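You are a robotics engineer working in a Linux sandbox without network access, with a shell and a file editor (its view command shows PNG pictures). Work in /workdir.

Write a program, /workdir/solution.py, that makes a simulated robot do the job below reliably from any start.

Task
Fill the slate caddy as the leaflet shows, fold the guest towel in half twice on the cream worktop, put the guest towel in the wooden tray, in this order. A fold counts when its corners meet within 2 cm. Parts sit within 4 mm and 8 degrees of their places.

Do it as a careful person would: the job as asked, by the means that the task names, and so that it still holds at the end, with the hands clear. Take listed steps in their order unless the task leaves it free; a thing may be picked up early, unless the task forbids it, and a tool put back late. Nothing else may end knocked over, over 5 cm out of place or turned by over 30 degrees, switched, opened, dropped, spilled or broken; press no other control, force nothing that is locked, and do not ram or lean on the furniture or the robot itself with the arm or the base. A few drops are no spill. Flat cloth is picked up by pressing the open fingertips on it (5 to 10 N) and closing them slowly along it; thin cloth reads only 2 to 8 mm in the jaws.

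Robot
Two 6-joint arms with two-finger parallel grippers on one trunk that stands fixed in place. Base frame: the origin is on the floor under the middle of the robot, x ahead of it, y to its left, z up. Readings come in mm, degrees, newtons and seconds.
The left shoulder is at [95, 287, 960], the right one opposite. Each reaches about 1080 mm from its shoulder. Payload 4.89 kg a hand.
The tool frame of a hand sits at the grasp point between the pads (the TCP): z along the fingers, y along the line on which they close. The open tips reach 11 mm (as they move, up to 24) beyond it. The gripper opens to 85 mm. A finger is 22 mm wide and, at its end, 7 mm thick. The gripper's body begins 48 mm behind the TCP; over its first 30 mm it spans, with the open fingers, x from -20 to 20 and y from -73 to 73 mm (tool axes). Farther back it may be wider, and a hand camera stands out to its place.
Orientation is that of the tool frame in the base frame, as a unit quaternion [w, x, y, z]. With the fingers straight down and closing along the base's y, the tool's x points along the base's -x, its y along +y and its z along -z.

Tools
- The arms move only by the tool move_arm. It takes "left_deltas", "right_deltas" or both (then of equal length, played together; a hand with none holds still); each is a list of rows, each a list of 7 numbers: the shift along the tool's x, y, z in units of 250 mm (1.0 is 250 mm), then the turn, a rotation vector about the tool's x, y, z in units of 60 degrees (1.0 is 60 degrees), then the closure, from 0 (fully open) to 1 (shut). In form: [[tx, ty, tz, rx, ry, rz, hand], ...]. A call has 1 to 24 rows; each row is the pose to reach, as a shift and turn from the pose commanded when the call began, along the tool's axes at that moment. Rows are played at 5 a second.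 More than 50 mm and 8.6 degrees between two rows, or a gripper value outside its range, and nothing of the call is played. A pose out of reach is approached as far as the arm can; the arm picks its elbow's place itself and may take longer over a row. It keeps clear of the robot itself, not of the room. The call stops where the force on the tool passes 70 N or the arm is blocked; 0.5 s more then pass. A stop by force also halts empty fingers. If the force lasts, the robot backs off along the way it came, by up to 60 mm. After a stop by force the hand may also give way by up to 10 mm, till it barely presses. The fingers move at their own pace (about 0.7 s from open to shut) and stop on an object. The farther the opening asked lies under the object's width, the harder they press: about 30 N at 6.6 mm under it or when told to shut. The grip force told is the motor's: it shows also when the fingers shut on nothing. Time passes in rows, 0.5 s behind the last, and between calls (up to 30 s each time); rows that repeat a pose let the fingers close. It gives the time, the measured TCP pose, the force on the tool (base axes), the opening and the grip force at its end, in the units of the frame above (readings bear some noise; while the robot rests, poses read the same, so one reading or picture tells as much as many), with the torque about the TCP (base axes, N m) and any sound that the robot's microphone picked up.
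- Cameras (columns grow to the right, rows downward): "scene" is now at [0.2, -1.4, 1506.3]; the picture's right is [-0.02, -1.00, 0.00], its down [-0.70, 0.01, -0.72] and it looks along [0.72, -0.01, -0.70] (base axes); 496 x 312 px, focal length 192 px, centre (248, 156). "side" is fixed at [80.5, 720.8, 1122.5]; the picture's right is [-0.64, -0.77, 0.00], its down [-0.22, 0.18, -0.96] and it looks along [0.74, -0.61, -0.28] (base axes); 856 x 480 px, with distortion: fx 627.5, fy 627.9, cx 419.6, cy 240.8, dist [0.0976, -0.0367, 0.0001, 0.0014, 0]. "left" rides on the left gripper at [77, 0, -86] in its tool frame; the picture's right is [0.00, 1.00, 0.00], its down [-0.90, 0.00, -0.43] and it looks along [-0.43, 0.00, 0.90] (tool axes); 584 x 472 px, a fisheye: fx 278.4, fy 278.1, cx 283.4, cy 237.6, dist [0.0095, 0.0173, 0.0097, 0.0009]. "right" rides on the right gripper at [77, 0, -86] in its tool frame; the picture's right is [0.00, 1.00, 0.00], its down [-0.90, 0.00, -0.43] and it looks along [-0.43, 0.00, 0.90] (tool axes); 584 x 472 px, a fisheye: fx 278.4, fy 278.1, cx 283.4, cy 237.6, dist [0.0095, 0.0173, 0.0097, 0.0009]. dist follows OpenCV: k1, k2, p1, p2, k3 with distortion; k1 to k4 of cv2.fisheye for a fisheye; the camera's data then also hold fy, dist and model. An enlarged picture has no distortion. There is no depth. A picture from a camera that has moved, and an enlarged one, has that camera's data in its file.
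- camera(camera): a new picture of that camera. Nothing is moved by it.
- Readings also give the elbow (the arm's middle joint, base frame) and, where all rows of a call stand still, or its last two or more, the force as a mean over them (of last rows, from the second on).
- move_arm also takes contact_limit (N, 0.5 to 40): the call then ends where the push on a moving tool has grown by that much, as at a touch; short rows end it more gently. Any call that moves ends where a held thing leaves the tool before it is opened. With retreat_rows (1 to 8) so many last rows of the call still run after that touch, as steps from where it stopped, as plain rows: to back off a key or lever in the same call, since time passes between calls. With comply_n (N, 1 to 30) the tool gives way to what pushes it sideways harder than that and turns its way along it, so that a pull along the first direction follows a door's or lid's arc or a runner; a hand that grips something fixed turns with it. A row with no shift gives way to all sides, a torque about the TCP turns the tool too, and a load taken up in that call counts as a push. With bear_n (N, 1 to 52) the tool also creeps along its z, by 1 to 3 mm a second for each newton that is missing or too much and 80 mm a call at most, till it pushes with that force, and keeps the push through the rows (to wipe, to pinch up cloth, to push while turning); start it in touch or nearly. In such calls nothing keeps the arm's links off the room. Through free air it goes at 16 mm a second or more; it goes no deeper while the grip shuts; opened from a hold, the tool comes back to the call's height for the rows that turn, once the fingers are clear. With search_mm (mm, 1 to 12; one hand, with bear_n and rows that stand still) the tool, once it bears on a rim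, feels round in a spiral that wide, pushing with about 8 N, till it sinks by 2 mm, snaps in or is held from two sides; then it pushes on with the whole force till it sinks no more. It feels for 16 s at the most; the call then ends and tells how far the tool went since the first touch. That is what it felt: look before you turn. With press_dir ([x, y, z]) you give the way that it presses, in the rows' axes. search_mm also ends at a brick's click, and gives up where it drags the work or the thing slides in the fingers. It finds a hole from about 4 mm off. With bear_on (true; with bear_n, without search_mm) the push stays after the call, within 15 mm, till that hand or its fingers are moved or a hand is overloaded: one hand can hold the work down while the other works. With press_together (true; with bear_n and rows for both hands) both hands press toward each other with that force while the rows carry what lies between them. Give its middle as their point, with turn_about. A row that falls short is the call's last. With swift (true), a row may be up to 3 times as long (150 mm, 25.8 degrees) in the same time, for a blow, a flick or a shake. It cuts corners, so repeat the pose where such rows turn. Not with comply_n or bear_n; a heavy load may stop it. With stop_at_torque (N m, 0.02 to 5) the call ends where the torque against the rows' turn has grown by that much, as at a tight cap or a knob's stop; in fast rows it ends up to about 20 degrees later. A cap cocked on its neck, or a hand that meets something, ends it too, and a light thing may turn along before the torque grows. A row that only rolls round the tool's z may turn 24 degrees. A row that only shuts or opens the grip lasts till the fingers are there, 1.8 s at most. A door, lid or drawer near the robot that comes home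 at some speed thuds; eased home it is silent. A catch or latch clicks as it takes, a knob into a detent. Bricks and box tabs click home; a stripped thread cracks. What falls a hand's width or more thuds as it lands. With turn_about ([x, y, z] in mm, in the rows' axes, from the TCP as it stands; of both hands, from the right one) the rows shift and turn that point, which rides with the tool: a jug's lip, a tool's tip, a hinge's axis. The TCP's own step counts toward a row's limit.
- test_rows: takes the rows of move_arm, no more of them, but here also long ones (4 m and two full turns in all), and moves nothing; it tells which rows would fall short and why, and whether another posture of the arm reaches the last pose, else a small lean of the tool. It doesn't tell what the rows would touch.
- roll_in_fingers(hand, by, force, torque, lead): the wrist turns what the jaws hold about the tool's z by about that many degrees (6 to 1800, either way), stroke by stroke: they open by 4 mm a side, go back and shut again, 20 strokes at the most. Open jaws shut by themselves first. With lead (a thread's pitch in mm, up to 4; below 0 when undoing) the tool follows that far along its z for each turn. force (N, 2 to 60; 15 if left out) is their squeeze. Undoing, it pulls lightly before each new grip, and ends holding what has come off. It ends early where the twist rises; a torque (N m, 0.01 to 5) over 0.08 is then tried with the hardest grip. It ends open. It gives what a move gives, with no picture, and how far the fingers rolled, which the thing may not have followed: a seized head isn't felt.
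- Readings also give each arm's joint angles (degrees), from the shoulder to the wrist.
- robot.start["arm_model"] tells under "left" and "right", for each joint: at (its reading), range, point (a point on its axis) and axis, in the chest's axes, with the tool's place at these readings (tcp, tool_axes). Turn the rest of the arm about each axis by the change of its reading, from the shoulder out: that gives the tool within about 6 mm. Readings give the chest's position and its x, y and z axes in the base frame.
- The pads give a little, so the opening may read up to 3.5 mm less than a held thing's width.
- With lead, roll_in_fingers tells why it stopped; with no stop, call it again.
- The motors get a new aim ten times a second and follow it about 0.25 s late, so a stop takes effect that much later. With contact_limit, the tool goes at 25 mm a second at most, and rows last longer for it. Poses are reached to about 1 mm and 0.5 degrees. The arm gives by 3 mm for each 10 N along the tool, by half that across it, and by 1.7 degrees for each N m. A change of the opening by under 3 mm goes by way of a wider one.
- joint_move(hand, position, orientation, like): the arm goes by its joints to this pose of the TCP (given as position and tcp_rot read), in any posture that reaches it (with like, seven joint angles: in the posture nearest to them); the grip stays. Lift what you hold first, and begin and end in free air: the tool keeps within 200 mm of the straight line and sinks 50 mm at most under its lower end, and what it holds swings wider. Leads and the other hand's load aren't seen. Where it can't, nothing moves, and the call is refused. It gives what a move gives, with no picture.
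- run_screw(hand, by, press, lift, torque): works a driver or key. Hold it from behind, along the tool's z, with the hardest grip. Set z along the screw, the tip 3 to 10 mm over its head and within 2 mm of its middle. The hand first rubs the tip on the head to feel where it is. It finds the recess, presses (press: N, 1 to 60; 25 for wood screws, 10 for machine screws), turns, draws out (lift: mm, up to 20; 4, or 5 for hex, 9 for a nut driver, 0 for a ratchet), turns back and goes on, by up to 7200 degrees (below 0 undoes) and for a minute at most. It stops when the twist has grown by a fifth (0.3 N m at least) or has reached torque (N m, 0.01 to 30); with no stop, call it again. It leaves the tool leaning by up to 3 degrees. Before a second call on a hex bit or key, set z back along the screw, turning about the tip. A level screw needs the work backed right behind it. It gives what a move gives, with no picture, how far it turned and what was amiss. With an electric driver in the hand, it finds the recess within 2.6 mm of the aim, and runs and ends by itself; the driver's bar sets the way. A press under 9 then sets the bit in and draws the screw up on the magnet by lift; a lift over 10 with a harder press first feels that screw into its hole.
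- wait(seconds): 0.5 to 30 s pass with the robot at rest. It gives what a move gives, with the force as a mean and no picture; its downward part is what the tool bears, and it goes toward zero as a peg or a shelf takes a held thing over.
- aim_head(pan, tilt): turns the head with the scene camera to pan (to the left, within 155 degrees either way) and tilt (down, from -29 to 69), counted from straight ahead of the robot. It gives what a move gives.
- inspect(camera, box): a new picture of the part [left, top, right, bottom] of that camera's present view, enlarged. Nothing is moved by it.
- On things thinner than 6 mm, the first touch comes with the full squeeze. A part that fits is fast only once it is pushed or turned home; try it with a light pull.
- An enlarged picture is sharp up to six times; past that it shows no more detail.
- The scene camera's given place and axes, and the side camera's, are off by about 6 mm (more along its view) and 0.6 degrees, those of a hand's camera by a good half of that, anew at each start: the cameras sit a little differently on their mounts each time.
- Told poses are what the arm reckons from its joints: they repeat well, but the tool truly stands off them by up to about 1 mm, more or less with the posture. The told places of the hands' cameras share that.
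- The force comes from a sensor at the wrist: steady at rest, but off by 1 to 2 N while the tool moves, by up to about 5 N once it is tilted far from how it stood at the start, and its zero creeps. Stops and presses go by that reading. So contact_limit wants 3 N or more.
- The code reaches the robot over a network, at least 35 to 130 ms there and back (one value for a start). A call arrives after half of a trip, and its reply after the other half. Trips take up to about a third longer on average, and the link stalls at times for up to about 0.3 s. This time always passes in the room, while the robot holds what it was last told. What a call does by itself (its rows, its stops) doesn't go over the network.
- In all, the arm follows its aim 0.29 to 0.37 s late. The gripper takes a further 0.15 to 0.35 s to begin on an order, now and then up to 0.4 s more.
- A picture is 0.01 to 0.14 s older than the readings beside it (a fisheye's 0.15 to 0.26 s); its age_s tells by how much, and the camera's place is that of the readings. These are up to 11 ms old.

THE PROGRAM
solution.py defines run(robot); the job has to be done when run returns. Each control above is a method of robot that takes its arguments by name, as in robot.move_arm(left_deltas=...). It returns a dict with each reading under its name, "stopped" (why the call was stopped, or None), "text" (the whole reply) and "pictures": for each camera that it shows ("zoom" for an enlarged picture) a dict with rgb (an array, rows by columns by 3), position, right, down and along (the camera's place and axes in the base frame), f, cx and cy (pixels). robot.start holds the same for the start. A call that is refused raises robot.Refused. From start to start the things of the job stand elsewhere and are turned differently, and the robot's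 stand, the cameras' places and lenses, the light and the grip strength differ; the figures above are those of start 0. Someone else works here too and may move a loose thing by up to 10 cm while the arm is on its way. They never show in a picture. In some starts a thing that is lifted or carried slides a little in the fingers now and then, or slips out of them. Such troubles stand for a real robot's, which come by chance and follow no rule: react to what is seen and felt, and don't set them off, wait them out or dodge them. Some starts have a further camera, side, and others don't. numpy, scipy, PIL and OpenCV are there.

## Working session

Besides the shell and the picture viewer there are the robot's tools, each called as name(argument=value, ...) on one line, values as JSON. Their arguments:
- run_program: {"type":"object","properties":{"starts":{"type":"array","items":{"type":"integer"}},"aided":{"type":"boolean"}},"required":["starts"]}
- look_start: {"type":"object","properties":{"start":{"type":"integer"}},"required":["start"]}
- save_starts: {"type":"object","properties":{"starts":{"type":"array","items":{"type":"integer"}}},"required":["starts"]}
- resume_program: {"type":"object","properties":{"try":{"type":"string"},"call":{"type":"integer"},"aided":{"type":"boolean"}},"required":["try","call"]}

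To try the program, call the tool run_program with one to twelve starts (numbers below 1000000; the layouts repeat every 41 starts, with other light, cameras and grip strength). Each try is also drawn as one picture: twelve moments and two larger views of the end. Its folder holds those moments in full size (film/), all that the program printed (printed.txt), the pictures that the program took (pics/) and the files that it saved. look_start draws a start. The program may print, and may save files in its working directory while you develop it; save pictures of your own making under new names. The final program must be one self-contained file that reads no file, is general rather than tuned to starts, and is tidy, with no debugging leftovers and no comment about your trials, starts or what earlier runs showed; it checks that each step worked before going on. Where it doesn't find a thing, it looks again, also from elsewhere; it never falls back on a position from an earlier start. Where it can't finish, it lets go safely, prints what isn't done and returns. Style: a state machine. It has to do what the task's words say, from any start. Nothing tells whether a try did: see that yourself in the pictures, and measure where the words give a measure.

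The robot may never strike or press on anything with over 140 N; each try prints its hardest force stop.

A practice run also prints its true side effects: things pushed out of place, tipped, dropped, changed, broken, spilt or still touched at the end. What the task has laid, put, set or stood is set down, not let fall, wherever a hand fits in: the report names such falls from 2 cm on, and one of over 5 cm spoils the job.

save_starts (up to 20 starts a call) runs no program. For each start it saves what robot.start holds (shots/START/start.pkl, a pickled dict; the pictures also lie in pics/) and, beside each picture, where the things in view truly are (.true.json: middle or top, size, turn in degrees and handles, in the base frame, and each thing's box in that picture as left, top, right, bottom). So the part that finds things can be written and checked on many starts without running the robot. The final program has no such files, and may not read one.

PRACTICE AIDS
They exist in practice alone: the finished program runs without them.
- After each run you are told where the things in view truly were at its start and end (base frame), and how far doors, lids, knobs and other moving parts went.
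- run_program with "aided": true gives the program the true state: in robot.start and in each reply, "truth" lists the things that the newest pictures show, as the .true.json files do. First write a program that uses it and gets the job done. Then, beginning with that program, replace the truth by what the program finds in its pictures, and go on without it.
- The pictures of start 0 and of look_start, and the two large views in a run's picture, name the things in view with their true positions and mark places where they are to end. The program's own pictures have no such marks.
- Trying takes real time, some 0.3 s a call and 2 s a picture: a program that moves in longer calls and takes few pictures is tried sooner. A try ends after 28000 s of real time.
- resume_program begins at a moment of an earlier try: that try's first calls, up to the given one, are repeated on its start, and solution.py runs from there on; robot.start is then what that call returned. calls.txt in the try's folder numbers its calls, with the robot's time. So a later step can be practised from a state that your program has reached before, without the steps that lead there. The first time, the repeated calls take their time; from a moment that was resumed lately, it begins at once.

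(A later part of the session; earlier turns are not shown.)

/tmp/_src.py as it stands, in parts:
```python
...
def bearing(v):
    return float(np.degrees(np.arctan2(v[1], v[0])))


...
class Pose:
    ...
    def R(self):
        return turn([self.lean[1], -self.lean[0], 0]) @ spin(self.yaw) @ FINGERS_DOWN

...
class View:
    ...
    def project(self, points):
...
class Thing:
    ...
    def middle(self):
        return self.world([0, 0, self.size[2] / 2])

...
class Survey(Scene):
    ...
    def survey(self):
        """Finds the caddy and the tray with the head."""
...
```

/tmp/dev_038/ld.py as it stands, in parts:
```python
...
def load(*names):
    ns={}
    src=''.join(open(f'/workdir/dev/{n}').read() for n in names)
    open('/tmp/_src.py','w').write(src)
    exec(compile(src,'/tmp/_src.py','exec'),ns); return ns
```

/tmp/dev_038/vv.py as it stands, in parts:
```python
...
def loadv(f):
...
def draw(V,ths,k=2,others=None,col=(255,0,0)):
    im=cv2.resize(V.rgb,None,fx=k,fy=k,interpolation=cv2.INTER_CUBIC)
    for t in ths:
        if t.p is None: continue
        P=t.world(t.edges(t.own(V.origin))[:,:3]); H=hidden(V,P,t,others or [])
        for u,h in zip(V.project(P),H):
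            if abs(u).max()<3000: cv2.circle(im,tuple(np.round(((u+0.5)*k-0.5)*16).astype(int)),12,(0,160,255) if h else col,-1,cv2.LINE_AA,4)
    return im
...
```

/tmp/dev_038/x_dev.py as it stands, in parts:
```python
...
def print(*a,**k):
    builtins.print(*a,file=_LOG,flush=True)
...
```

```bash
cd /workdir/dev; cat h_spread.py
```

```text
# ----------------------------------------------------------------------------
# States: picking the towel up and taking its next corner in the air
# ----------------------------------------------------------------------------

HANG_Z = 1255.0
WATCH_WAYS, WATCH_HEIGHTS = (10.0, 42.0, 74.0, 105.0), (HANG_Z - 90, HANG_Z - 220)
TWO_LAYERS = 7.0
OTHER = {"left": "right", "right": "left"}


class Hanging(Filling):
    """One hand lets the towel hang from a corner, and the other takes the next corner along the short edge."""

    holder, flap = "right", None
    tried_spots, misses = (), 0

    @property
    def front(self):
        return self.worktop.front

    @property
    def free_strip(self):
        """The right and the left bound of the bare worktop between the tray and the caddy."""
        corners = np.array([(-0.5, -0.5, 0), (-0.5, 0.5, 0), (0.5, -0.5, 0), (0.5, 0.5, 0)])
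        return (self.tray.world(corners * self.tray.size)[:, 1].max(),
                self.caddy.world(corners * self.caddy.size)[:, 1].min())

    @property
    def fold_y(self):
        right, left = self.free_strip
        return min(right + TOWEL_WIDTH / 2 + 45, (right + left) / 2)

    def has_cloth(self, *hands):
        return all(self.arms.aim[hand].gap == 0 and self.arms.width(hand) > 1.2 for hand in hands)

    def move(self, goals, **options):
        stopped = self.arms.move(goals, **options)
        if stopped:
            raise Trouble(stopped)

    def set_gap(self, gap, *hands):
        self.arms.move({hand: self.arms.aim[hand].but(gap=gap) for hand in hands})

    def pinch(self, hand, pose, press, rows, drift=0.0):
        """Presses the open fingers on the cloth under the pose and shuts them along it; a drift keeps one in place."""
        arms = self.arms
        arms.move({hand: pose.lifted(TABLE_Z + 8)}, contact_limit=4)
        arms.move({hand: arms.aim[hand].moved(drift).but(gap=0)}, rows=rows, bear_n=press,
                  press_dir=(arms.aim[hand].R.T @ -UP).tolist())
        S.st('pinch') #dev

    def pinch_pose(self, spot, closing):
        """The nearer hand, and its pose over this spot of cloth with the fingers closing along this way."""
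        hand = "right" if dist(spot, ARM_BASE["right"][:2]) < 50 + dist(spot, ARM_BASE["left"][:2]) else "left"
        pose = Pose(at(spot, TABLE_Z + 10), unwound(hand, spot, bearing(closing) - 90, 180), gap=50)
        return hand, within_reach(hand, pose).lifted(805)

    def tip_pose(self, tip):
        return self.pinch_pose((tip.p + 14 * tip.inward)[:2], across(tip.inward))

    def is_free(self, pose):
        points = hand_points(pose.lifted(TABLE_Z + 24))
        return pose.p[0] > self.front + 10 and all(thing.room(points).min() > 3 for thing in self.things())

    def pinch_up(self, hand, pose):
        """Pinches the cloth under the pose and lifts it a little. Returns whether it is held."""
        now = self.arms.aim[hand]
        pose = pose.but(yaw=now.yaw + wrap(pose.yaw - now.yaw, 180))
        self.move({hand: [pose.lifted(850), pose]})
        self.pinch(hand, pose, 7, 3)
        self.move({hand: self.arms.aim[hand].moved(UP * 40)}, step=20)
        if not self.has_cloth(hand):
            self.set_gap(50, hand)
            return False
        self.take_up(hand)
        return True

    def take_up(self, hand):
        """Notes that this hand has begun to lift the towel."""
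        self.holder, self.folds, self.stowed, self.tried_spots, self.misses = hand, 0, False, (), 0

    def was_tried(self, spot):
        return any(dist(spot[:2], other[:2]) < 30 for other in self.tried_spots)

    def pick_towel(self):
        """Pinches the towel at a sharp, free tip that is far from its bulk and in easy reach."""
        view = self.overlook()
        outline = lying_outline(view, TABLE_Z + 10)
        S.keep('heap',view); S.tw('heap') #dev
        tips = [outline.tip(index, 30) for index in outline.tips(30, 135)]
        tips = [tip for tip in tips if self.is_free(self.tip_pose(tip)[1]) and not self.was_tried(tip.p)]
        if not tips:
            return self.pull_towel_out
        bulk = outline.points.mean(axis=0)
        tip = max(tips, key=lambda tip: dist(tip.p, bulk) - max(tip.angle, 85) - dist(tip.p, ARM_BASE["right"]) / 4)
        hand, pose = self.tip_pose(tip)
        self.travel({hand: within_reach(hand, pose.lifted(880))})
        view = self.eyes.hand(hand)
        outline = lying_outline(view, TABLE_Z + 10)
        S.keep('heap close',view) #dev
        close = min((outline.tip(index, 30) for index in outline.tips(30, 150)),
                    key=lambda other: dist(other.p, tip.p), default=None)
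        note('tip',tip.p,tip.angle,close and (close.p,close.angle),'nearest true',min(dist(c[:2],(close or tip).p[:2]) for c in S.own())) #dev
        self.tried_spots += (tip.p,)
        if close is None or dist(close.p, tip.p) > 35 or self.tip_pose(close)[0] != hand:
            return self.pick_towel
        return self.raise_towel if self.pinch_up(*self.tip_pose(close)) else self.pick_towel

    def pull_towel_out(self):
        """Takes a towel that offers no free corner by its middle, to lay it out anew."""
        view = self.overlook()
        flat = lying_outline(view, TABLE_Z + 15).flat.astype(np.float32)
        S.keep('heap',view); S.tw('to pull out') #dev
        (x0, y0), (x1, y1) = flat.min(axis=0), flat.max(axis=0)
        spots = sorted(np.mgrid[max(x0, self.front + 25):x1:12, y0:y1:12].reshape(2, -1).T,
                       key=lambda spot: -cv2.pointPolygonTest(flat, spot.tolist(), True))
        for spot in spots[:60]:
            hand, pose = self.pinch_pose(spot, heading(90))
            in_tray = np.all(np.abs(self.tray.own(pose.p)[:2]) < self.tray.size[:2] / 2 - 45)
            if (in_tray or self.is_free(pose)) and not self.was_tried(spot):
                self.tried_spots += (spot,)
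                self.travel({hand: within_reach(hand, pose.lifted(880))})
                return self.drop_towel if self.pinch_up(hand, pose) else self.pull_towel_out
        self.tried_spots = ()
        raise Trouble("the towel cannot be pinched where it lies")

    def hanging_pose(self, hand, yaw):
        right, left = self.free_strip
        p = np.array([self.front + 75, min(left - 90, 20 if hand == "left" else max(right + 60, -150)), HANG_Z])
        return within_reach(hand, Pose(p, outward(hand, p), gap=0)).but(yaw=yaw)

    def raise_towel(self):
        hand, now = self.holder, self.arms.aim[self.holder]
        top = self.hanging_pose(hand, now.yaw)
        self.move({hand: [within_reach(hand, now.toward(top, 0.5).lifted(1030)), top]}, step=35)
        return self.seek_flap

    def go_round(self, pose, **options):
        """Takes the free hand to the pose on an arc round the hanging towel."""
        free, axis = OTHER[self.holder], self.arms.aim[self.holder].p[:2]
        now = self.arms.aim[free]
        steps = int(abs(pose.yaw - now.yaw) / 36) + 1
        way = [now.toward(pose, k / steps) for k in range(1, steps)]
        way = [step.but(p=at(axis + 200 * unit(step.p[:2] - axis), step.p[2])) for step in way]
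        self.move({free: way + [pose]}, **options)

    def watch_corners(self, way, z):
        """Looks level at the hanging towel. Returns the camera's place and the side corners, once they are at rest."""
        free, top = OTHER[self.holder], self.arms.aim[self.holder].p
        ahead = heading(way * INWARD[free])
        self.go_round(Pose(at(top[:2] - 190 * ahead, z), way * INWARD[free], 68 * ahead), hold=2)
        before = []
        for _ in range(4):
            view = self.eyes.hand(free)
            corners = side_corners(hanging_outline(view, top), top)
            S.keep('hang',view); S.nb(self,view,corners,way) #dev
            if not corners or any(dist(a.p, b.p) < 4 for a in corners for b in before):
                break
            before = corners
            self.arms.wait(0.5)
        return view.origin, corners

    def sight_flap(self, first_way, deepest):
        """Goes round the towel till views from two heights show the corner next to the held one, and returns it."""
        top = self.arms.aim[self.holder].p
        for way in sorted(WATCH_WAYS, key=lambda way: abs(way - first_way)):
            first, second = sorted(WATCH_HEIGHTS, key=lambda z: abs(z - self.arms.aim[OTHER[self.holder]].p[2]))
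            eye, corners = self.watch_corners(way, first)
            if corners:
                other_eye, others = self.watch_corners(way, second)
                flaps = [Flap((eye, other_eye), (a, b)) for a in corners for b in others]
                for f in flaps: note('   flap',f.p-top,'d',dist(f.p,top),'doubt',f.doubt,'dir',bearing(f.edge),'slope',np.degrees(np.arcsin(f.edge[2])),'err',S.near(f.p)) #dev
                flaps = [flap for flap in flaps if flap.fits_under(top, deepest)]
                if flaps:
                    return max(flaps, key=lambda flap: flap.p[2])
        return None

    def flap_pose(self, flap):
        """The free hand's pose with its fingers round the flap, or None if the flap is turned too far from it."""
        free, direction = OTHER[self.holder], bearing(flap.edge)
        gap = np.interp(dist(flap.p[:2], self.arms.aim[self.holder].p[:2]), (50, 70), (32, 46))
        for way in sorted(np.arange(0, 106, 5) * INWARD[free], key=lambda way: abs(wrap(way - direction))):
            pose = Pose(flap.p + 12 * UP, way, 66 * heading(way), gap)
            pose = pose.backed(-2).moved(10 * pose.R[:, 1] * (pose.R[:, 1] @ flap.edge))
            if abs(wrap(way - direction)) < 30 and reachable(free, pose, pose.backed(90)):
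                return pose
        return None

    def turn_towel(self, turns):
        """Turns the hanging towel gently by the first of these angles that the wrist allows, and returns that angle."""
        hand, now = self.holder, self.arms.aim[self.holder]
        angle = next(angle for angle in (*turns, 0.0) if reachable(hand, now.but(yaw=now.yaw + angle), spare=0.0))
        shares = (1 - np.cos(np.linspace(0, np.pi, min(int(abs(angle) / 4.5) + 4, 25))[1:])) / 2
        self.arms.play({hand: [now.but(yaw=now.yaw + share * angle) for share in shares]})
        return angle

    def seek_flap(self):
        """Turns the towel till the next corner stands out toward the free hand."""
        side, way, blanks = INWARD[OTHER[self.holder]], WATCH_WAYS[0], 0
        for _ in range(6):
            if blanks == 3 or not self.has_cloth(self.holder):
                break
            self.flap = self.sight_flap(way, 320 if blanks else 268)
            if self.flap is None:
                blanks += 1
                self.turn_towel((65.0, -150.0))
                way = side * self.arms.aim[OTHER[self.holder]].yaw
            elif self.flap_pose(self.flap):
                return self.take_flap
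            else:
                direction = bearing(self.flap.edge)
                turns = [side * aim - direction + lap for aim in (25, 90) for lap in (-360, 0, 360)]
                way = (side * (direction + self.turn_towel(sorted(turns, key=abs))) + 110) % 180 - 20
        return self.drop_towel

    def take_flap(self):
        """Closes the free hand on the flap, and makes sure that it holds no more than that."""
        free, pose = OTHER[self.holder], self.flap_pose(self.flap)
        self.go_round(pose.backed(90))
        self.move({free: pose}, step=30)
        self.set_gap(0, free)
        S.snap(); note('TAKE way',pose.yaw,'w',self.arms.width(free),'corner in tool',S.near(self.arms.aim[free].p,self.arms.aim[free].R)) #dev
        if not self.has_cloth(free) or self.arms.width(free) > TWO_LAYERS:
            self.move({free: [pose, pose.backed(100)]}, step=30)
            self.misses += 1
            if self.misses > 1:
                return self.drop_towel
            self.turn_towel((150.0, -150.0))
            return self.seek_flap
        self.holder = free
        return self.untwist_towel

    def drop_towel(self):
        """Draws the hanging towel in over the worktop's edge, so that its lowest corner trails flat, and lays it down."""
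        arms = self.arms
        holding = [hand for hand in (self.holder, OTHER[self.holder]) if self.has_cloth(hand)][:1]
        for hand in HANDS:
            if hand not in holding:
                self.set_gap(46, hand)
                self.park(hand)
        for hand in holding:
            self.holder, (right, left) = hand, self.free_strip
            first, last = (right + 130, left - 120) if hand == "right" else (left - 140, right + 110)

            def pose(x, y, z):
                return within_reach(hand, Pose([self.front + x, y, z], outward(hand, (self.front + x, y)), gap=0))

            lifted = within_reach(hand, arms.aim[hand].lifted(max(arms.aim[hand].p[2], 1000)))
            self.move({hand: [lifted, pose(-70, first, HANG_Z)]}, step=30, hold=6)
            top = arms.aim[hand].p
            view = self.eyes.zoom(top - 250 * UP, 900)
            length = np.clip(top[2] - hanging_outline(view, top).points[:, 2].min(), 260, 490)
            note('drop length',length,'true',top[2]-S.own()[:,2].min()); S.keep('drop',view) #dev
            height, pull = TABLE_Z + length - 125, 110 + 0.27 * length
            self.move({hand: [pose(-70, first, height), pose(pull, first, height),
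                              pose(pull + 5, last, (height + 770) / 2), pose(180, last, 790)]}, step=25)
            self.set_gap(60, hand)
        self.folds = self.misses = 0
        return self.examine_towel


# ----------------------------------------------------------------------------
# States: laying the towel flat and taking it up by a short edge
# ----------------------------------------------------------------------------

SPREAD_Z = 1190.0
HEM_OVERHANG = 22.0


class Spreading(Hanging):
    """Corners are slid over the worktop's front edge, where the fingers can clamp them without rolling them."""

    hem = None

    def spread_pose(self, hand, p, twist=90.0):
        """The pose at which the hand holds its corner with the towel hanging across the robot's view."""
        middle = outward(hand, p)
        return within_reach(hand, Pose(p, np.clip(twist * INWARD[hand], middle - 162, middle + 162), gap=0))

    def abreast(self, span, x=60.0, z=SPREAD_Z, twist=90.0):
        """Both hands' poses so far apart, x beyond the worktop's edge; the twist is that of the older grip."""
        return {hand: self.spread_pose(hand, [self.front + x, self.fold_y - span / 2 * INWARD[hand], z],
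                                       90.0 if hand == self.holder else twist) for hand in HANDS}

    @property
    def span(self):
        return dist(self.arms.aim["left"].p, self.arms.aim["right"].p)

    def draw_taut(self, slack, twist=90.0):
        """Draws the held edge taut from this span on. Returns the towel's widths, from the top down."""
        self.move(self.abreast(slack, twist=twist), step=25, hold=3)
        for hand, span in zip(HANDS, (slack + 45, 370)):
            if self.arms.move({hand: self.abreast(span, twist=twist)[hand]}, contact_limit=3):
                break
        S.st('stretched %.0f'%self.span) #dev
        if not self.has_cloth(*HANDS):
            raise Trouble("the towel slipped from the fingers")
        self.move(self.abreast(self.span - 6, twist=twist), step=15, hold=5)
        top = np.array([self.front + 60, self.fold_y, SPREAD_Z])
        view = self.eyes.zoom(top - 150 * UP, 720)
        S.keep('spread',view); S.tw('spread'); note('true ears',[S.near(self.arms.aim[h].p,self.arms.aim[h].R) for h in HANDS]) #dev
        points = hanging_outline(view, top, heading(0)).points
        levels = [points[abs(SPREAD_Z - depth - points[:, 2]) < 8, 1] for depth in range(45, 350, 50)]
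        note('widths',twist,[np.ptp(l) if len(l) else 0 for l in levels]) #dev
        return np.array([np.ptp(level) if len(level) else 0.0 for level in levels])

    def untwist_towel(self):
        """Finds the twist of the older grip at which the towel hangs widest, and lays it down so."""
        widths = {}
        for twist in (90.0, 180.0, -90.0, -180.0):
            widths[twist] = self.draw_taut(175, twist)[2:].mean()
            if widths[twist] > 248:
                break
            self.move(self.abreast(165, twist=twist), step=25)
        else:
            twist = max(widths, key=widths.get)
            self.draw_taut(175, twist)
        return self.lay_flat(twist)

    def lay_flat(self, twist=90.0):
        """Draws the towel in over the worktop's edge with both hands and lets it go."""
        span = self.span
        self.move(self.abreast(span, -35, SPREAD_Z, twist), step=15, hold=5)
        way = [self.abreast(span, x, z, twist) for x, z in ((-35, 1060), (80, 1060), (265, 985), (305, 800))]
        self.move({hand: [poses[hand] for poses in way] for hand in HANDS}, step=22, hold=1)
        self.set_gap(50, *HANDS)
        self.misses = 0
        return self.examine_towel

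    def see_front(self, y):
        """The outline of the towel near the worktop's front edge."""
        view = self.eyes.zoom(np.array([self.front + 90, y, TABLE_Z]), 620)
        S.keep('lying',view); S.tw('lying') #dev
        return lying_outline(view, TABLE_Z + 3)

    def examine_towel(self):
        """Goes on from as far as the towel has been folded or laid out."""
        if self.folds:
            return self.check_fold
        corners = self.see_front(lying_outline(self.overlook(), TABLE_Z).flat[:, 1].mean()).flat_corners()
        note('flat corners',[(c.p[:2],c.angle,bearing(c.inward),S.near(c.p)) for c in corners]) #dev
        for pair in permutations(corners, 2):
            if is_hem(*pair) and self.misses < 3:
                self.hem = {hand: corner.p[:2] for hand, corner in zip(HANDS, pair)}
                return self.slide_hem
        return self.pick_towel

    def slide(self, middle, away, goal, inset):
        """Presses open fingers on the cloth so far in from an edge's middle, and slides that to the goal, square."""
        spot = middle + inset * away
        hand = min(HANDS, key=lambda hand: dist(spot, ARM_BASE[hand][:2]))
        pose = within_reach(hand, Pose(at(spot, 795), bearing(away)))
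        self.travel({hand: pose})
        self.arms.move({hand: pose.lifted(TABLE_Z + 5)}, contact_limit=5)
        now, shift = self.arms.aim[hand], goal + (inset, 0) - spot
        self.move({hand: now.moved(at(shift + 4 * unit(shift), 0)).but(yaw=0)}, step=12, rows=3, hold=1, bear_n=6,
                  press_dir=(now.R.T @ -UP).tolist())
        S.st('slid') #dev
        self.move({hand: self.arms.aim[hand].moved(UP * 40)}, step=20)

    def overhang(self, seen):
        """How far a corner is beyond the worktop's edge; as it droops, it seems farther out than it is."""
        beyond = self.front - seen[0]
        return min(beyond, 0.8 * beyond)

    def slide_hem(self):
        """Slides the short edge over the worktop's edge, and checks that both corners overhang enough."""
        left, right = (np.array([self.front - self.overhang(p), p[1]]) for p in self.hem.values())
        self.slide((left + right) / 2, across(unit(right - left)), np.array([self.front - HEM_OVERHANG, self.fold_y]), 80)
        self.misses += 1
        self.park()
        outline = self.see_front(self.fold_y)
        corners = [outline.corner_near((self.front - 25, self.fold_y - TOWEL_WIDTH / 2 * INWARD[hand]), 40) for hand in HANDS]
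        note('hem',[c and (c.p[:2],c.angle,self.overhang(c.p),S.near(c.p)) for c in corners]) #dev
        if None in corners or abs(dist(*(corner.p for corner in corners)) - TOWEL_WIDTH) > 14 or self.misses > 3:
            return self.examine_towel
        self.hem = {hand: corner.p[:2] for hand, corner in zip(HANDS, corners)}
        return self.clamp_hem if all(17 < self.overhang(p) < 30 for p in self.hem.values()) else self.slide_hem

    def reach_in(self, poses):
        """Brings open fingers from the front round what overhangs the worktop's edge."""
        before = {hand: within_reach(hand, pose.moved([-40, 0, 0])) for hand, pose in poses.items()}
        self.move({hand: [within_reach(hand, pose.lifted(880)), pose] for hand, pose in before.items()})
        if self.arms.move(poses, contact_limit=8):
            note('clamp touched',[self.arms.aim[h].p-p.p for h,p in poses.items()]) #dev
            self.move({hand: self.arms.aim[hand].moved([-3, 0, 0]) for hand in poses})

    def clamp_hem(self):
        """The lower fingers lift the drooping corners and stay there while the upper ones come down on them."""
        aim = self.arms.aim
        self.travel({hand: READY[hand].but(gap=56) for hand in HANDS})
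        self.reach_in({hand: Pose([self.front - max(3, self.overhang(p) - 18), p[1] + 14 * INWARD[hand], TABLE_Z + 12],
                                  90 * INWARD[hand], (55, 0), 56) for hand, p in self.hem.items()})
        self.move({hand: [aim[hand].moved(UP * 24), aim[hand].moved([-20, 0, 4]).but(gap=0)] for hand in HANDS},
                  rows=4, hold=4)
        S.snap(); S.st('clamp'); note('clamped',[S.near(aim[h].p,aim[h].R) for h in HANDS]) #dev
        if not self.has_cloth(*HANDS):
            return self.put_towel_down
        self.take_up("left")
        way = (((0, 0, 30), 52), ((50, 0, 120), 25), ((110, 0, 240), 0))
        self.move({hand: [within_reach(hand, aim[hand].moved(shift).but(lean=(lean, 0))) for shift, lean in way]
                   for hand in HANDS}, step=25)
        return self.stretch_towel

    def stretch_towel(self):
        """Checks that the towel hangs flat from its short edge."""
        widths = self.draw_taut(220)
        if self.span < 225 or np.abs(widths - TOWEL_WIDTH).max() > 16:
            return self.lay_flat
        return self.lay_towel
```

```bash
cd /workdir; ls runs | tail -14; for s in 15 35 36; do echo == $s; grep -n -B12 -A22 'RECOVER' runs/040_start$s/log.txt | head -60 | cut -c1-170; done; cat dev/vv.py dev/ld.py dev/py; ls shots/0 shots/0/pics; python3 -c "
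import json;d=json.load(open('/workdir/shots/0/pics/000_scene.true.json'));print(json.dumps(d)[:2500])"
```

```text
038_start18
039_start18
040_start15
040_start19
040_start24
040_start27
040_start29
040_start30
040_start32
040_start35
040_start36
040_start38
040_start39
040_start7
== 15
119-[122 189s] EXC Traceback (most recent call last):
120-  File "solution.py", line 2378, in run
121-    state = state()
122-  File "solution.py", line 1448, in seek_caddy
123-    self.travel({FILLER: aside})
124-    ~~~~~~~~~~~^^^^^^^^^^^^^^^^^
125-  File "solution.py", line 1159, in travel
126-    raise Trouble(stopped)
127-<run_path>.Trouble: stopped in row 15 (left hand): the held thing left the tool; the commanded pose is now the measured one
128-
129-[122 189s] STATE recover
130-[122 189s] STATE recover_part
131:[123 190s] RECOVER 0.00 e[-38.7 -303.7 66.2] TILT90
132-[124 191s] STATE take_stock
133-[128 195s] track caddy 0.99 e[0.86 -0.82 0.00] y0.3
134-[128 195s]  part shampoo 0.88 e[-2.57 -1.76 -0.80] TILT90 lying
135-[128 195s] STATE choose_part
136-[128 195s] STATE pick_part
137-[128 195s] via spot [740.3 245.0 740.0]
138-[128 195s] EXC cent call last):
139-  File "solution.py", line 2378, in run
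140-    state = state()
141-  File "solution.py", line 1367, in pick_part
142-    arms, pose = self.arms, self.hover()
143-                            ~~~~~~~~~~^^
144-  File "solution.py", line 1353, in hover
145-    self.travel({FILLER: self.plan().moved(UP * HOVER)})
146-                         ~~~~~~~~~^^
147-  File "solution.py", line 1335, in plan
148-    raise Trouble(f"there is no way to take the {part.name}")
149-<run_path>.Trouble: there is no way to take the shampoo
150-
151-[128 195s] STATE recover
152-[128 195s] STATE recover_part
153:[129 202s] RECOVER 0.00 e[-2.57 -1.76 -0.80] TILT90 lying
154-[130 203s] STATE take_stock
155-[134 205s] track caddy 0.99 e[0.72 -0.80 0.00] y0.3
156-[134 205s]  part shampoo 0.88 e[-2.20 -2.39 -0.80] TILT90 lying
157-[134 205s] STATE choose_part
158-[134 205s] STATE pick_part
159-[134 205s] via spot [740.3 245.0 740.0]
160-[134 205s] EXC cent call last):
161-  File "solution.py", line 2378, in run
162-    state = state()
163-  File "solution.py", line 1367, in pick_part
164-    arms, pose = self.arms, self.hover()
165-                            ~~~~~~~~~~^^
166-  File "solution.py", line 1353, in hover
167-    self.travel({FILLER: self.plan().moved(UP * HOVER)})
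168-                         ~~~~~~~~~^^
169-  File "solution.py", line 1335, in plan
170-    raise Trouble(f"there is no way to take the {part.name}")
171-<run_path>.Trouble: there is no way to take the shampoo
172-
173-[134 205s] STATE recover
174-[134 205s] STATE recover_part
175:[135 211s] RECOVER 0.00 e[-2.20 -2.39 -0.80] TILT90 lying
176-[136 212s] STATE take_stock
177-[140 214s] track caddy 1.00 e[0.73 -0.83 0.00] y0.3
178-[140 214s]  part shampoo 0.86 e[-2.19 -2.47 -0.80] TILT90 lying
== 35
108-[114 179s] EXC Traceback (most recent call last):
109-  File "solution.py", line 2378, in run
110-    state = state()
111-  File "solution.py", line 1404, in carry_part
112-    self.travel({FILLER: within_reach(FILLER, self.over_seat(100))})
113-    ~~~~~~~~~~~^^^^^^^^^^^^^^^^^^^^^^^^^^^^^^^^^^^^^^^^^^^^^^^^^^^^^
114-  File "solution.py", line 1159, in travel
115-    raise Trouble(stopped)
116-<run_path>.Trouble: stopped in row 7 (left hand): the held thing left the tool; the commanded pose is now the measured one
117-
118-[114 179s] STATE recover
119-[114 179s] STATE recover_part
120:[115 181s] RECOVER 0.00 e[-44.4 6.54 26.0] TILT90
121-[116 182s] STATE take_stock
122-[120 186s] track caddy 1.00 e[2.30 -0.38 0.00] y0.1
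123-[120 186s]  part shampoo 0.91 e[2.22 -0.44 -0.80] TILT90 lying
124-[120 186s] STATE choose_part
125-[120 186s] STATE pick_part
126-[120 186s] via spot [741.2 425.0 740.0]
127-[120 186s] EXC cent call last):
128-  File "solution.py", line 2378, in run
129-    state = state()
130-  File "solution.py", line 1367, in pick_part
131-    arms, pose = self.arms, self.hover()
132-                            ~~~~~~~~~~^^
133-  File "solution.py", line 1353, in hover
134-    self.travel({FILLER: self.plan().moved(UP * HOVER)})
135-                         ~~~~~~~~~^^
136-  File "solution.py", line 1335, in plan
137-    raise Trouble(f"there is no way to take the {part.name}")
138-<run_path>.Trouble: there is no way to take the shampoo
139-
140-[120 186s] STATE recover
141-[120 186s] STATE recover_part
142:[121 193s] RECOVER 0.00 e[2.22 -0.44 -0.80] TILT90 lying
143-[122 194s] STATE take_stock
144-[126 196s] track caddy 1.00 e[2.35 -0.35 0.00] y0.1
145-[126 196s]  part shampoo 0.91 e[2.18 -0.36 -0.80] TILT90 lying
146-[126 196s] STATE choose_part
147-[126 196s] STATE pick_part
148-[126 196s] via spot [741.2 425.0 740.0]
149-[126 196s] EXC cent call last):
150-  File "solution.py", line 2378, in run
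151-    state = state()
152-  File "solution.py", line 1367, in pick_part
153-    arms, pose = self.arms, self.hover()
154-                            ~~~~~~~~~~^^
155-  File "solution.py", line 1353, in hover
156-    self.travel({FILLER: self.plan().moved(UP * HOVER)})
157-                         ~~~~~~~~~^^
158-  File "solution.py", line 1335, in plan
159-    raise Trouble(f"there is no way to take the {part.name}")
160-<run_path>.Trouble: there is no way to take the shampoo
161-
162-[126 196s] STATE recover
163-[126 196s] STATE recover_part
164:[127 202s] RECOVER 0.00 e[2.18 -0.36 -0.80] TILT90 lying
165-[128 203s] STATE take_stock
166-[132 205s] track caddy 1.00 e[2.45 -0.34 0.00] y0.1
167-[132 205s]  part shampoo 0.90 e[2.24 -0.37 -0.80] TILT90 lying
== 36
67-[72 124s] EXC Traceback (most recent call last):
68-  File "solution.py", line 2378, in run
69-    state = state()
70-  File "solution.py", line 1404, in carry_part
71-    self.travel({FILLER: within_reach(FILLER, self.over_seat(100))})
72-    ~~~~~~~~~~~^^^^^^^^^^^^^^^^^^^^^^^^^^^^^^^^^^^^^^^^^^^^^^^^^^^^^
73-  File "solution.py", line 1159, in travel
74-    raise Trouble(stopped)
75-<run_path>.Trouble: stopped in row 8 (left hand): the held thing left the tool; the commanded pose is now the measured one
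76-
77-[72 124s] STATE recover
78-[72 124s] STATE recover_part
79:[73 125s] RECOVER 0.00 e[-19.1 -32.8 26.0] TILT90
80-[74 126s] STATE take_stock
81-[78 130s] track caddy 1.00 e[-0.08 -1.18 0.00] y-0.0
82-[78 130s]  part shower gel 0.87 e[0.30 0.98 -0.80] TILT90 lying
83-[78 130s]  part lotion 0.91 e[0.90 -0.37 0.00]
84-[78 130s]  part conditioner 0.91 e[0.47 -0.18 0.00]
85-[78 130s]  part shampoo 0.93 e[-0.36 -0.89 0.00]
86-[78 130s] STATE choose_part
87-[78 130s] STATE pick_part
88-[78 130s] via spot [740.5 650.0 740.0]
89-[78 130s] EXC t call last):
90-  File "solution.py", line 2378, in run
91-    state = state()
92-  File "solution.py", line 1367, in pick_part
93-    arms, pose = self.arms, self.hover()
94-                            ~~~~~~~~~~^^
95-  File "solution.py", line 1353, in hover
96-    self.travel({FILLER: self.plan().moved(UP * HOVER)})
97-                         ~~~~~~~~~^^
98-  File "solution.py", line 1335, in plan
99-    raise Trouble(f"there is no way to take the {part.name}")
100-<run_path>.Trouble: there is no way to take the shower gel
101-
102-[78 130s] STATE recover
103-[78 130s] STATE recover_part
104:[79 138s] RECOVER 0.00 e[0.30 0.98 -0.80] TILT90 lying
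105-[80 139s] STATE take_stock
106-[84 140s] track caddy 1.00 e[-0.06 -1.16 0.00] y-0.0
107-[84 140s]  part shower gel 0.87 e[0.55 1.03 -0.80] TILT90 lying
108-[84 140s]  part lotion 0.90 e[0.93 -0.29 0.00]
109-[84 140s]  part conditioner 0.91 e[0.53 -0.12 0.00]
110-[84 140s]  part shampoo 0.94 e[-0.35 -0.88 0.00]
111-[84 140s] STATE choose_part
112-[84 140s] STATE pick_part
113-[84 140s] via spot [740.5 650.0 740.0]
114-[84 140s] EXC t call last):
115-  File "solution.py", line 2378, in run
116-    state = state()
117-  File "solution.py", line 1367, in pick_part
118-    arms, pose = self.arms, self.hover()
119-                            ~~~~~~~~~~^^
120-  File "solution.py", line 1353, in hover
121-    self.travel({FILLER: self.plan().moved(UP * HOVER)})
122-                         ~~~~~~~~~^^
123-  File "solution.py", line 1335, in plan
124-    raise Trouble(f"there is no way to take the {part.name}")
125-<run_path>.Trouble: there is no way to take the shower gel
126-
# helpers to replay views saved by Spy.keep
import sys,time,os; sys.path.insert(0,'/workdir/dev')
from ld import *
_files=['a_base.py','b_view.py','c_shapes.py','d_find.py','f_grip.py','g_caddy.py']+sorted(os.path.basename(f) for f in glob.glob('/workdir/dev/[hi]_*.py'))
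NS=load(*_files); NS['note']=lambda *a:None
globals().update(NS)
def mkthing(n):
    return {'dental kit':lambda:Thing('dental kit',(18,30,85),0.5),'soap':lambda:Thing('soap',(24,46,60),1.5),'caddy':Caddy,'tray':Tray,'leaflet':Leaflet}.get(n,lambda:Bottle(n))()
def loadv(f):
    d=pickle.load(open(f,'rb')); v=View.__new__(View); vars(v).update(d['view']); c=Camera(); c.error=d['error']; c.white=d['white']; v.camera=c
    v.smooth=cv2.GaussianBlur(v.rgb.astype(np.float32),(0,0),0.7); v.screens=[]
    for p,r in d['screens']:
        L=Limbs.__new__(Limbs); L.p,L.radii=p,r; v.screens.append(L)
    T={}
    for n,(p,R) in d['things'].items():
        T[n]=mkthing(n); T[n].p,T[n].R=p,R
    return v,T,d
def draw(V,ths,k=2,others=None,col=(255,0,0)):
    im=cv2.resize(V.rgb,None,fx=k,fy=k,interpolation=cv2.INTER_CUBIC)
    for t in ths:
        if t.p is None: continue
        P=t.world(t.edges(t.own(V.origin))[:,:3]); H=hidden(V,P,t,others or [])
        for u,h in zip(V.project(P),H):
            if abs(u).max()<3000: cv2.circle(im,tuple(np.round(((u+0.5)*k-0.5)*16).astype(int)),12,(0,160,255) if h else col,-1,cv2.LINE_AA,4)
    return im
def dots(im,V,P,k=2,col=(255,0,0),r=3):
    for u in V.project(np.atleast_2d(P)):
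        if abs(u).max()<3000: cv2.circle(im,tuple(np.round(((u+0.5)*k-0.5)*16).astype(int)),int(16*r),col,-1,cv2.LINE_AA,4)
    return im
import sys; sys.path.insert(0,'/workdir/dev')
from lib import *
import glob as _g
def load(*names):
    ns={}
    src=''.join(open(f'/workdir/dev/{n}').read() for n in names)
    open('/tmp/_src.py','w').write(src)
    exec(compile(src,'/tmp/_src.py','exec'),ns); return ns
#!/bin/bash
PYTHONPATH=/workdir/dev:$PYTHONPATH exec python3 "$@"
shots/0:
pics
start.pkl

shots/0/pics:
000_left.json
000_left.png
000_left.true.json
000_right.json
000_right.png
000_right.true.json
000_scene.json
000_scene.png
000_scene.true.json
000_side.json
000_side.png
000_side.true.json
{"time_s": 0.0, "things": [{"name": "slate caddy", "centre": [807.0, 306.0, 753.0], "size": [60.0, 270.0, 26.0], "yaw": -85.0, "tilt": 0, "foot_top_z": [740.0, 766.0], "box": [184, 138, 200, 174]}, {"name": "mini shampoo", "centre": [830.0, 526.0, 780.0], "size": [28.0, 28.0, 81.0], "yaw": 172.0, "tilt": 0, "foot_top_z": [740.0, 821.0], "box": [149, 142, 158, 155]}, {"name": "mini conditioner", "centre": [709.0, 460.0, 780.0], "size": [28.0, 28.0, 81.0], "yaw": 136.0, "tilt": 0, "foot_top_z": [740.0, 821.0], "box": [154, 157, 163, 171]}, {"name": "mini lotion", "centre": [757.0, 576.0, 780.0], "size": [28.0, 28.0, 81.0], "yaw": -74.0, "tilt": 0, "foot_top_z": [740.0, 821.0], "box": [135, 151, 145, 165]}, {"name": "mini shower gel", "centre": [936.0, 408.0, 780.0], "size": [28.0, 28.0, 81.0], "yaw": 3.0, "tilt": 0, "foot_top_z": [740.0, 821.0], "box": [175, 131, 183, 143]}, {"name": "guest soap", "centre": [857.0, 432.0, 770.0], "size": [46.0, 24.0, 60.0], "yaw": -27.0, "tilt": 0, "foot_top_z": [740.0, 800.0], "box": [166, 140, 177, 153]}, {"name": "dental kit", "centre": [928.0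, 143.0, 782.0], "size": [30.0, 18.0, 85.0], "yaw": -108.0, "tilt": 0, "foot_top_z": [740.0, 825.0], "box": [218, 130, 225, 143]}, {"name": "guest towel", "centre": [853.0, -72.0, 762.0], "corners": [[931.0, -187.0, 743.0], [818.0, 44.0, 750.0], [789.0, 23.0, 756.0], [831.0, -202.0, 752.0]], "top_z": 807.0, "own_corners": [[858.0, 17.0, 743.0], [818.0, -114.0, 743.0], [831.0, -202.0, 752.0], [909.0, -4.0, 744.0]], "lies_open": 0.25, "box": [237, 138, 278, 158]}, {"name": "cream worktop", "top": [1005.0, 0.0, 740.0], "size": [1420.0, 700.0], "yaw": -90.0}, {"name": "towel tray", "top": [820.0, -335.0, 746.0], "size": [178.0, 258.0], "yaw": -90.0}]}
```

```bash
cd /workdir; for s in 15 35 36; do echo == $s; grep -B14 'EXC Traceback' runs/040_start$s/log.txt | head -16 | cut -c1-150; done; ls runs/040_start15 | head -50 | tr '\n' ' '; cat dev/tags.py dev/mont.py; grep -h 'left the tool' runs/0[2-4]*/log.txt | wc -l; grep -l 'left the tool' runs/0[2-4]*/log.txt
```

```text
== 15
[111 172s]  in hand [-0.37 0.01 -0.00 -0.03] 0.91 2.46 err e[-0.59 0.21 0.40] TILT1
[111 172s]  caddy 0.93 moved 0.31 e[0.07 -1.24 0.00] y0.1
[113 174s]  in hand [-0.23 0.10 -0.00 0.08] 0.96 2.52 err e[-0.55 0.02 0.40] TILT1
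[113 174s]  caddy 0.88 moved 0.08 e[0.14 -1.24 0.00] y0.1
[113 174s] STATE seek_caddy
[117 179s] track caddy 1.00 e[0.72 -0.85 0.00] y0.3
[117 179s] STATE carry_part
[118 183s] STATE insert_part
[119 183s]  in hand [0.51 -0.07 -4.96 0.36] 0.92 2.51 err e[-0.52 0.20 -1.46]
[119 183s]  caddy 0.95 moved 1.02 e[-0.13 -1.41 0.00] y0.1
[121 185s]  in hand [0.00 0.04 0.00 0.14] 0.95 2.56 err e[0.35 0.28 -1.76] TILT1
[121 185s]  caddy 0.88 moved 0.23 e[-0.09 -1.18 0.00] y0.2
[121 185s] STATE seek_caddy
[122 189s]   STOP stopped in row 15 (left hand): the held thing left the tool; the commanded pose is now the measured one
[122 189s] EXC Traceback (most recent call last):
== 35
[101 160s]  in hand [0.25 -0.02 -0.00 0.25] 0.96 2.65 err e[-0.39 -0.60 -1.00] TILT1
[101 160s]  caddy 1.00 moved 0.24 e[-0.07 -0.78 0.00] y-0.1
[103 163s] down [-0.57 -0.07 0.20] [0.20 0.30 1.00] e[-0.62 -0.70 -0.80] TILT1
[103 163s] STATE release_part
[107 167s]  caddy 1.00 moved 0.33 e[0.26 -0.75 0.00] y-0.1
[107 167s]  seated? conditioner [0.05 0.01 1.16 0.01 -0.05] 0.94 0.82 0.65 e[-0.73 -0.68 1.16]
[107 167s] STATE choose_part
[107 167s] STATE pick_part
[107 167s] plan shampoo 0.00 lean [0.00 0.00] yaw 0.00
[109 170s] hover 0.95 moved 1.60 e[-0.43 -0.46 0.00]
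[109 170s] plan shampoo 0.00 lean [0.00 0.00] yaw 0.00
[112 176s] closed 28.0 [-0.30 0.00 0.30] off [-0.17 -0.14 0.20] e[-0.43 -0.46 -1.00]
[113 177s] STATE carry_part
[114 179s]   STOP stopped in row 7 (left hand): the held thing left the tool; the commanded pose is now the measured one
[114 179s] EXC Traceback (most recent call last):
== 36
[57 96s]  caddy 0.99 moved 0.21 e[0.02 -0.80 0.00] y-0.1
[61 106s]   STOP stopped in row 3 (left hand): it sank and bears again, or is held from two sides; the commanded pose is now the measured one
[61 106s] down [2.12 0.02 0.50] [-0.10 -0.10 1.60] e[1.04 -0.76 -0.50] y-0.2 TILT3
[61 106s] STATE release_part
[65 110s]  caddy 1.00 moved 0.42 e[0.11 -1.20 0.00] y-0.1
[65 110s]  seated? soap [-0.02 0.13 -0.05 -0.30 -0.35] 0.99 0.77 0.96 e[0.94 -1.07 -0.05] y-0.1
[65 110s] STATE choose_part
[65 110s] STATE pick_part
[65 110s] plan shower gel 0.00 lean [0.00 0.00] yaw 30.0
[67 113s] hover 0.95 moved 1.12 e[-0.07 -0.78 0.00]
[67 113s] plan shower gel 0.00 lean [0.00 0.00] yaw 30.0
[70 120s] closed 27.9 [-0.50 0.20 0.90] off [0.37 0.18 -0.10] e[-0.07 -0.78 -1.00]
[71 121s] STATE carry_part
[72 124s]   STOP stopped in row 8 (left hand): the held thing left the tool; the commanded pose is now the measured one
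[72 124s] EXC Traceback (most recent call last):
calls.txt film film.png log.txt pics printed.txt snap_0000.pkl snap_0006.pkl snap_0018.pkl snap_0023.pkl snap_0029.pkl snap_0030.pkl snap_0035.pkl snap_0039.pkl snap_0045.pkl snap_0046.pkl snap_0051.pkl snap_0055.pkl snap_0061.pkl snap_0062.pkl snap_0067.pkl snap_0071.pkl snap_0077.pkl snap_0078.pkl snap_0083.pkl snap_0087.pkl snap_0093.pkl snap_0094.pkl snap_0099.pkl snap_0103.pkl snap_0109.pkl snap_0110.pkl snap_0113.pkl snap_0117.pkl snap_0118.pkl snap_0121.pkl snap_0122.pkl snap_0124.pkl snap_0128.pkl snap_0130.pkl snap_0134.pkl snap_0136.pkl snap_0140.pkl snap_0142.pkl snap_0146.pkl snap_0148.pkl snap_0152.pkl snap_0154.pkl snap_0158.pkl snap_0160.pkl # tags.py run[,run..] tag[,tag..] cols width [crop]: montage of kept views
from vv import *
ims=[]; cols,w=int(sys.argv[3]),int(sys.argv[4]); crop=float(sys.argv[5]) if len(sys.argv)>5 else 1
for r in sys.argv[1].split(','):
  for dd in sorted(glob.glob(f'/workdir/runs/{r}')):
    for f in sorted(glob.glob(dd+'/v*.pkl')):
        d=pickle.load(open(f,'rb'))
        if d['tag'] in sys.argv[2].split(','):
            im=d['view']['rgb']; m=int(im.shape[1]*(1-crop)/2); im=im[:,m:im.shape[1]-m]
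            im=cv2.resize(im,(w,int(w*312/496/crop)),interpolation=cv2.INTER_CUBIC); im=np.clip(im*(215/np.percentile(im,95)),0,255).astype(np.uint8)
            cv2.putText(im,dd.split('start')[-1]+' '+d['tag'],(3,14),0,0.5,(255,0,0),1,cv2.LINE_AA); ims.append(im)
ims+=[ims[0]*0]*(-len(ims)%cols)
cv2.imwrite('/workdir/out/m.png',np.vstack([np.hstack(ims[i:i+cols]) for i in range(0,len(ims),cols)])[...,::-1]); print(len(ims))
import sys,glob,os
from PIL import Image,ImageDraw
# usage: mont.py dir pattern cols width [first last]
d,pat,cols,w=sys.argv[1],sys.argv[2],int(sys.argv[3]),int(sys.argv[4])
if d=='last': d=sorted(glob.glob('/workdir/runs/*'),key=os.path.getmtime)[-1]
elif not os.path.isdir(d): d=glob.glob(f'/workdir/runs/{d}*')[0]
fs=sorted(sum([glob.glob(d+'/'+p) for p in pat.split(',')],[]))
if len(sys.argv)>5: fs=fs[int(sys.argv[5]):int(sys.argv[6])]
ims=[Image.open(f).convert('RGB') for f in fs]
ims=[m.resize((w,int(m.height*w/m.width)),Image.LANCZOS) for m in ims]
rows=[ims[i:i+cols] for i in range(0,len(ims),cols)]
H=[max(m.height for m in r) for r in rows]
W=Image.new('RGB',(w*cols,sum(H)));D=ImageDraw.Draw(W);k=0
for i,r in enumerate(rows):
    for j,m in enumerate(r):
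        W.paste(m,(j*w,sum(H[:i])));D.text((j*w+3,sum(H[:i])+2),os.path.basename(fs[k])[:-4],fill=(255,0,0));k+=1
W.save('/workdir/out/m.png');print(d,len(fs),W.size)
21
runs/025_start17/log.txt
runs/031_start1/log.txt
runs/031_start12/log.txt
runs/031_start17/log.txt
runs/034_start20/log.txt
runs/034_start27/log.txt
runs/035_start18/log.txt
runs/035_start2/log.txt
runs/040_start15/log.txt
runs/040_start35/log.txt
runs/040_start36/log.txt
runs/040_start7/log.txt
```

```bash
cd /workdir; cat > /tmp/ly.py <<'E'
from vv import *
ims=[]
for s in (15,35,36):
    fs=sorted(glob.glob(f'/workdir/runs/040_start{s}/v*.pkl'))
    f=[f for f in fs if pickle.load(open(f,'rb'))['tag']=='stock'][-1]
    v,T,d=loadv(f)
    t=[t for t in T.values() if not t.standing][0]
    print(s,t.name,t.middle.round(),bearing(t.R[:,2]),d['truth']['mini '+t.name],T['caddy'].p.round(),v.rgb.shape)
    im=draw(v,[t],k=4); u=((v.project(t.middle)+0.5)*4).astype(int)
    raw=cv2.resize(v.rgb,None,fx=4,fy=4,interpolation=cv2.INTER_CUBIC)
    ims.append(np.vstack([x[max(0,u[1]-170):max(0,u[1]-170)+340,u[0]-220:u[0]+220] for x in (raw,im)]))
cv2.imwrite('/workdir/out/m.png',np.hstack(ims)[...,::-1])
E
dev/py /tmp/ly.py
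```

```text
15 shampoo [749. 375. 754.] -165.6133059750809 {'name': 'mini shampoo', 'centre': [751.0, 377.0, 754.0], 'size': [28.0, 28.0, 81.0], 'yaw': -76.0, 'tilt': 90, 'foot_top_z': [734.0, 774.0]} [813. 120. 740.] (312, 1178, 3)
35 shampoo [805. 340. 754.] 6.910436123636267 {'name': 'mini shampoo', 'centre': [803.0, 340.0, 754.0], 'size': [28.0, 28.0, 81.0], 'yaw': 97.0, 'tilt': 90, 'foot_top_z': [739.0, 769.0]} [772. 275. 740.] (312, 1162, 3)
36 shower gel [781. 645. 754.] 76.56042944544427 {'name': 'mini shower gel', 'centre': [780.0, 644.0, 754.0], 'size': [28.0, 28.0, 81.0], 'yaw': -14.0, 'tilt': 90, 'foot_top_z': [738.0, 770.0]} [772. 242. 740.] (312, 1156, 3)
```

View /workdir/out/m.png

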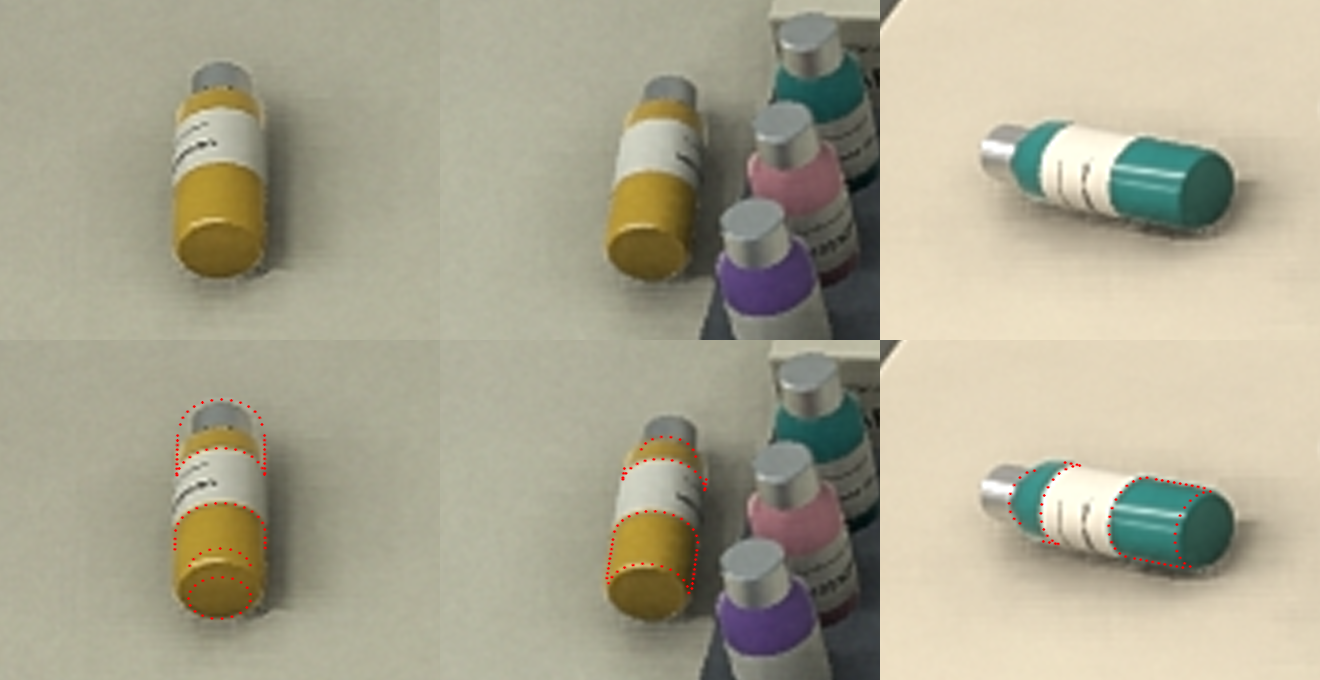

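```bash
cd /workdir; cat > /tmp/bx.py <<'E'
from vv import *
ims=[]
for s in (0,1,5,8,11,17):
    L=pickle.load(open(f'/workdir/runs/023_start{s}/survey.pkl','rb'))
    if s==0: print([x['tag'] for x in L])
    row=[]
    for n in ('dental kit zoom','guest soap zoom'):
        for x in L:
            if x['tag']==n:
                im=x['pic']['rgb']; row.append(cv2.resize(im,(220,int(220*im.shape[0]/im.shape[1]))))
    if len(row)==2: ims.append(np.vstack(row))
cv2.imwrite('/workdir/out/m.png',np.hstack(ims)[...,::-1])
E
dev/py /tmp/bx.py
```

```text
['scene', 'zoom', 'zoom', 'zoom', 'zoom', 'leaflet', 'cal left', 'cal right', 'cal left', 'cal right', 'cal left', 'cal right', 'survey', 'heap', 'dental kit', 'dental kit zoom', 'guest soap', 'guest soap zoom', 'mini shower gel', 'mini shower gel zoom', 'mini lotion', 'mini lotion zoom', 'mini conditioner', 'mini conditioner zoom', 'mini shampoo', 'mini shampoo zoom']
```

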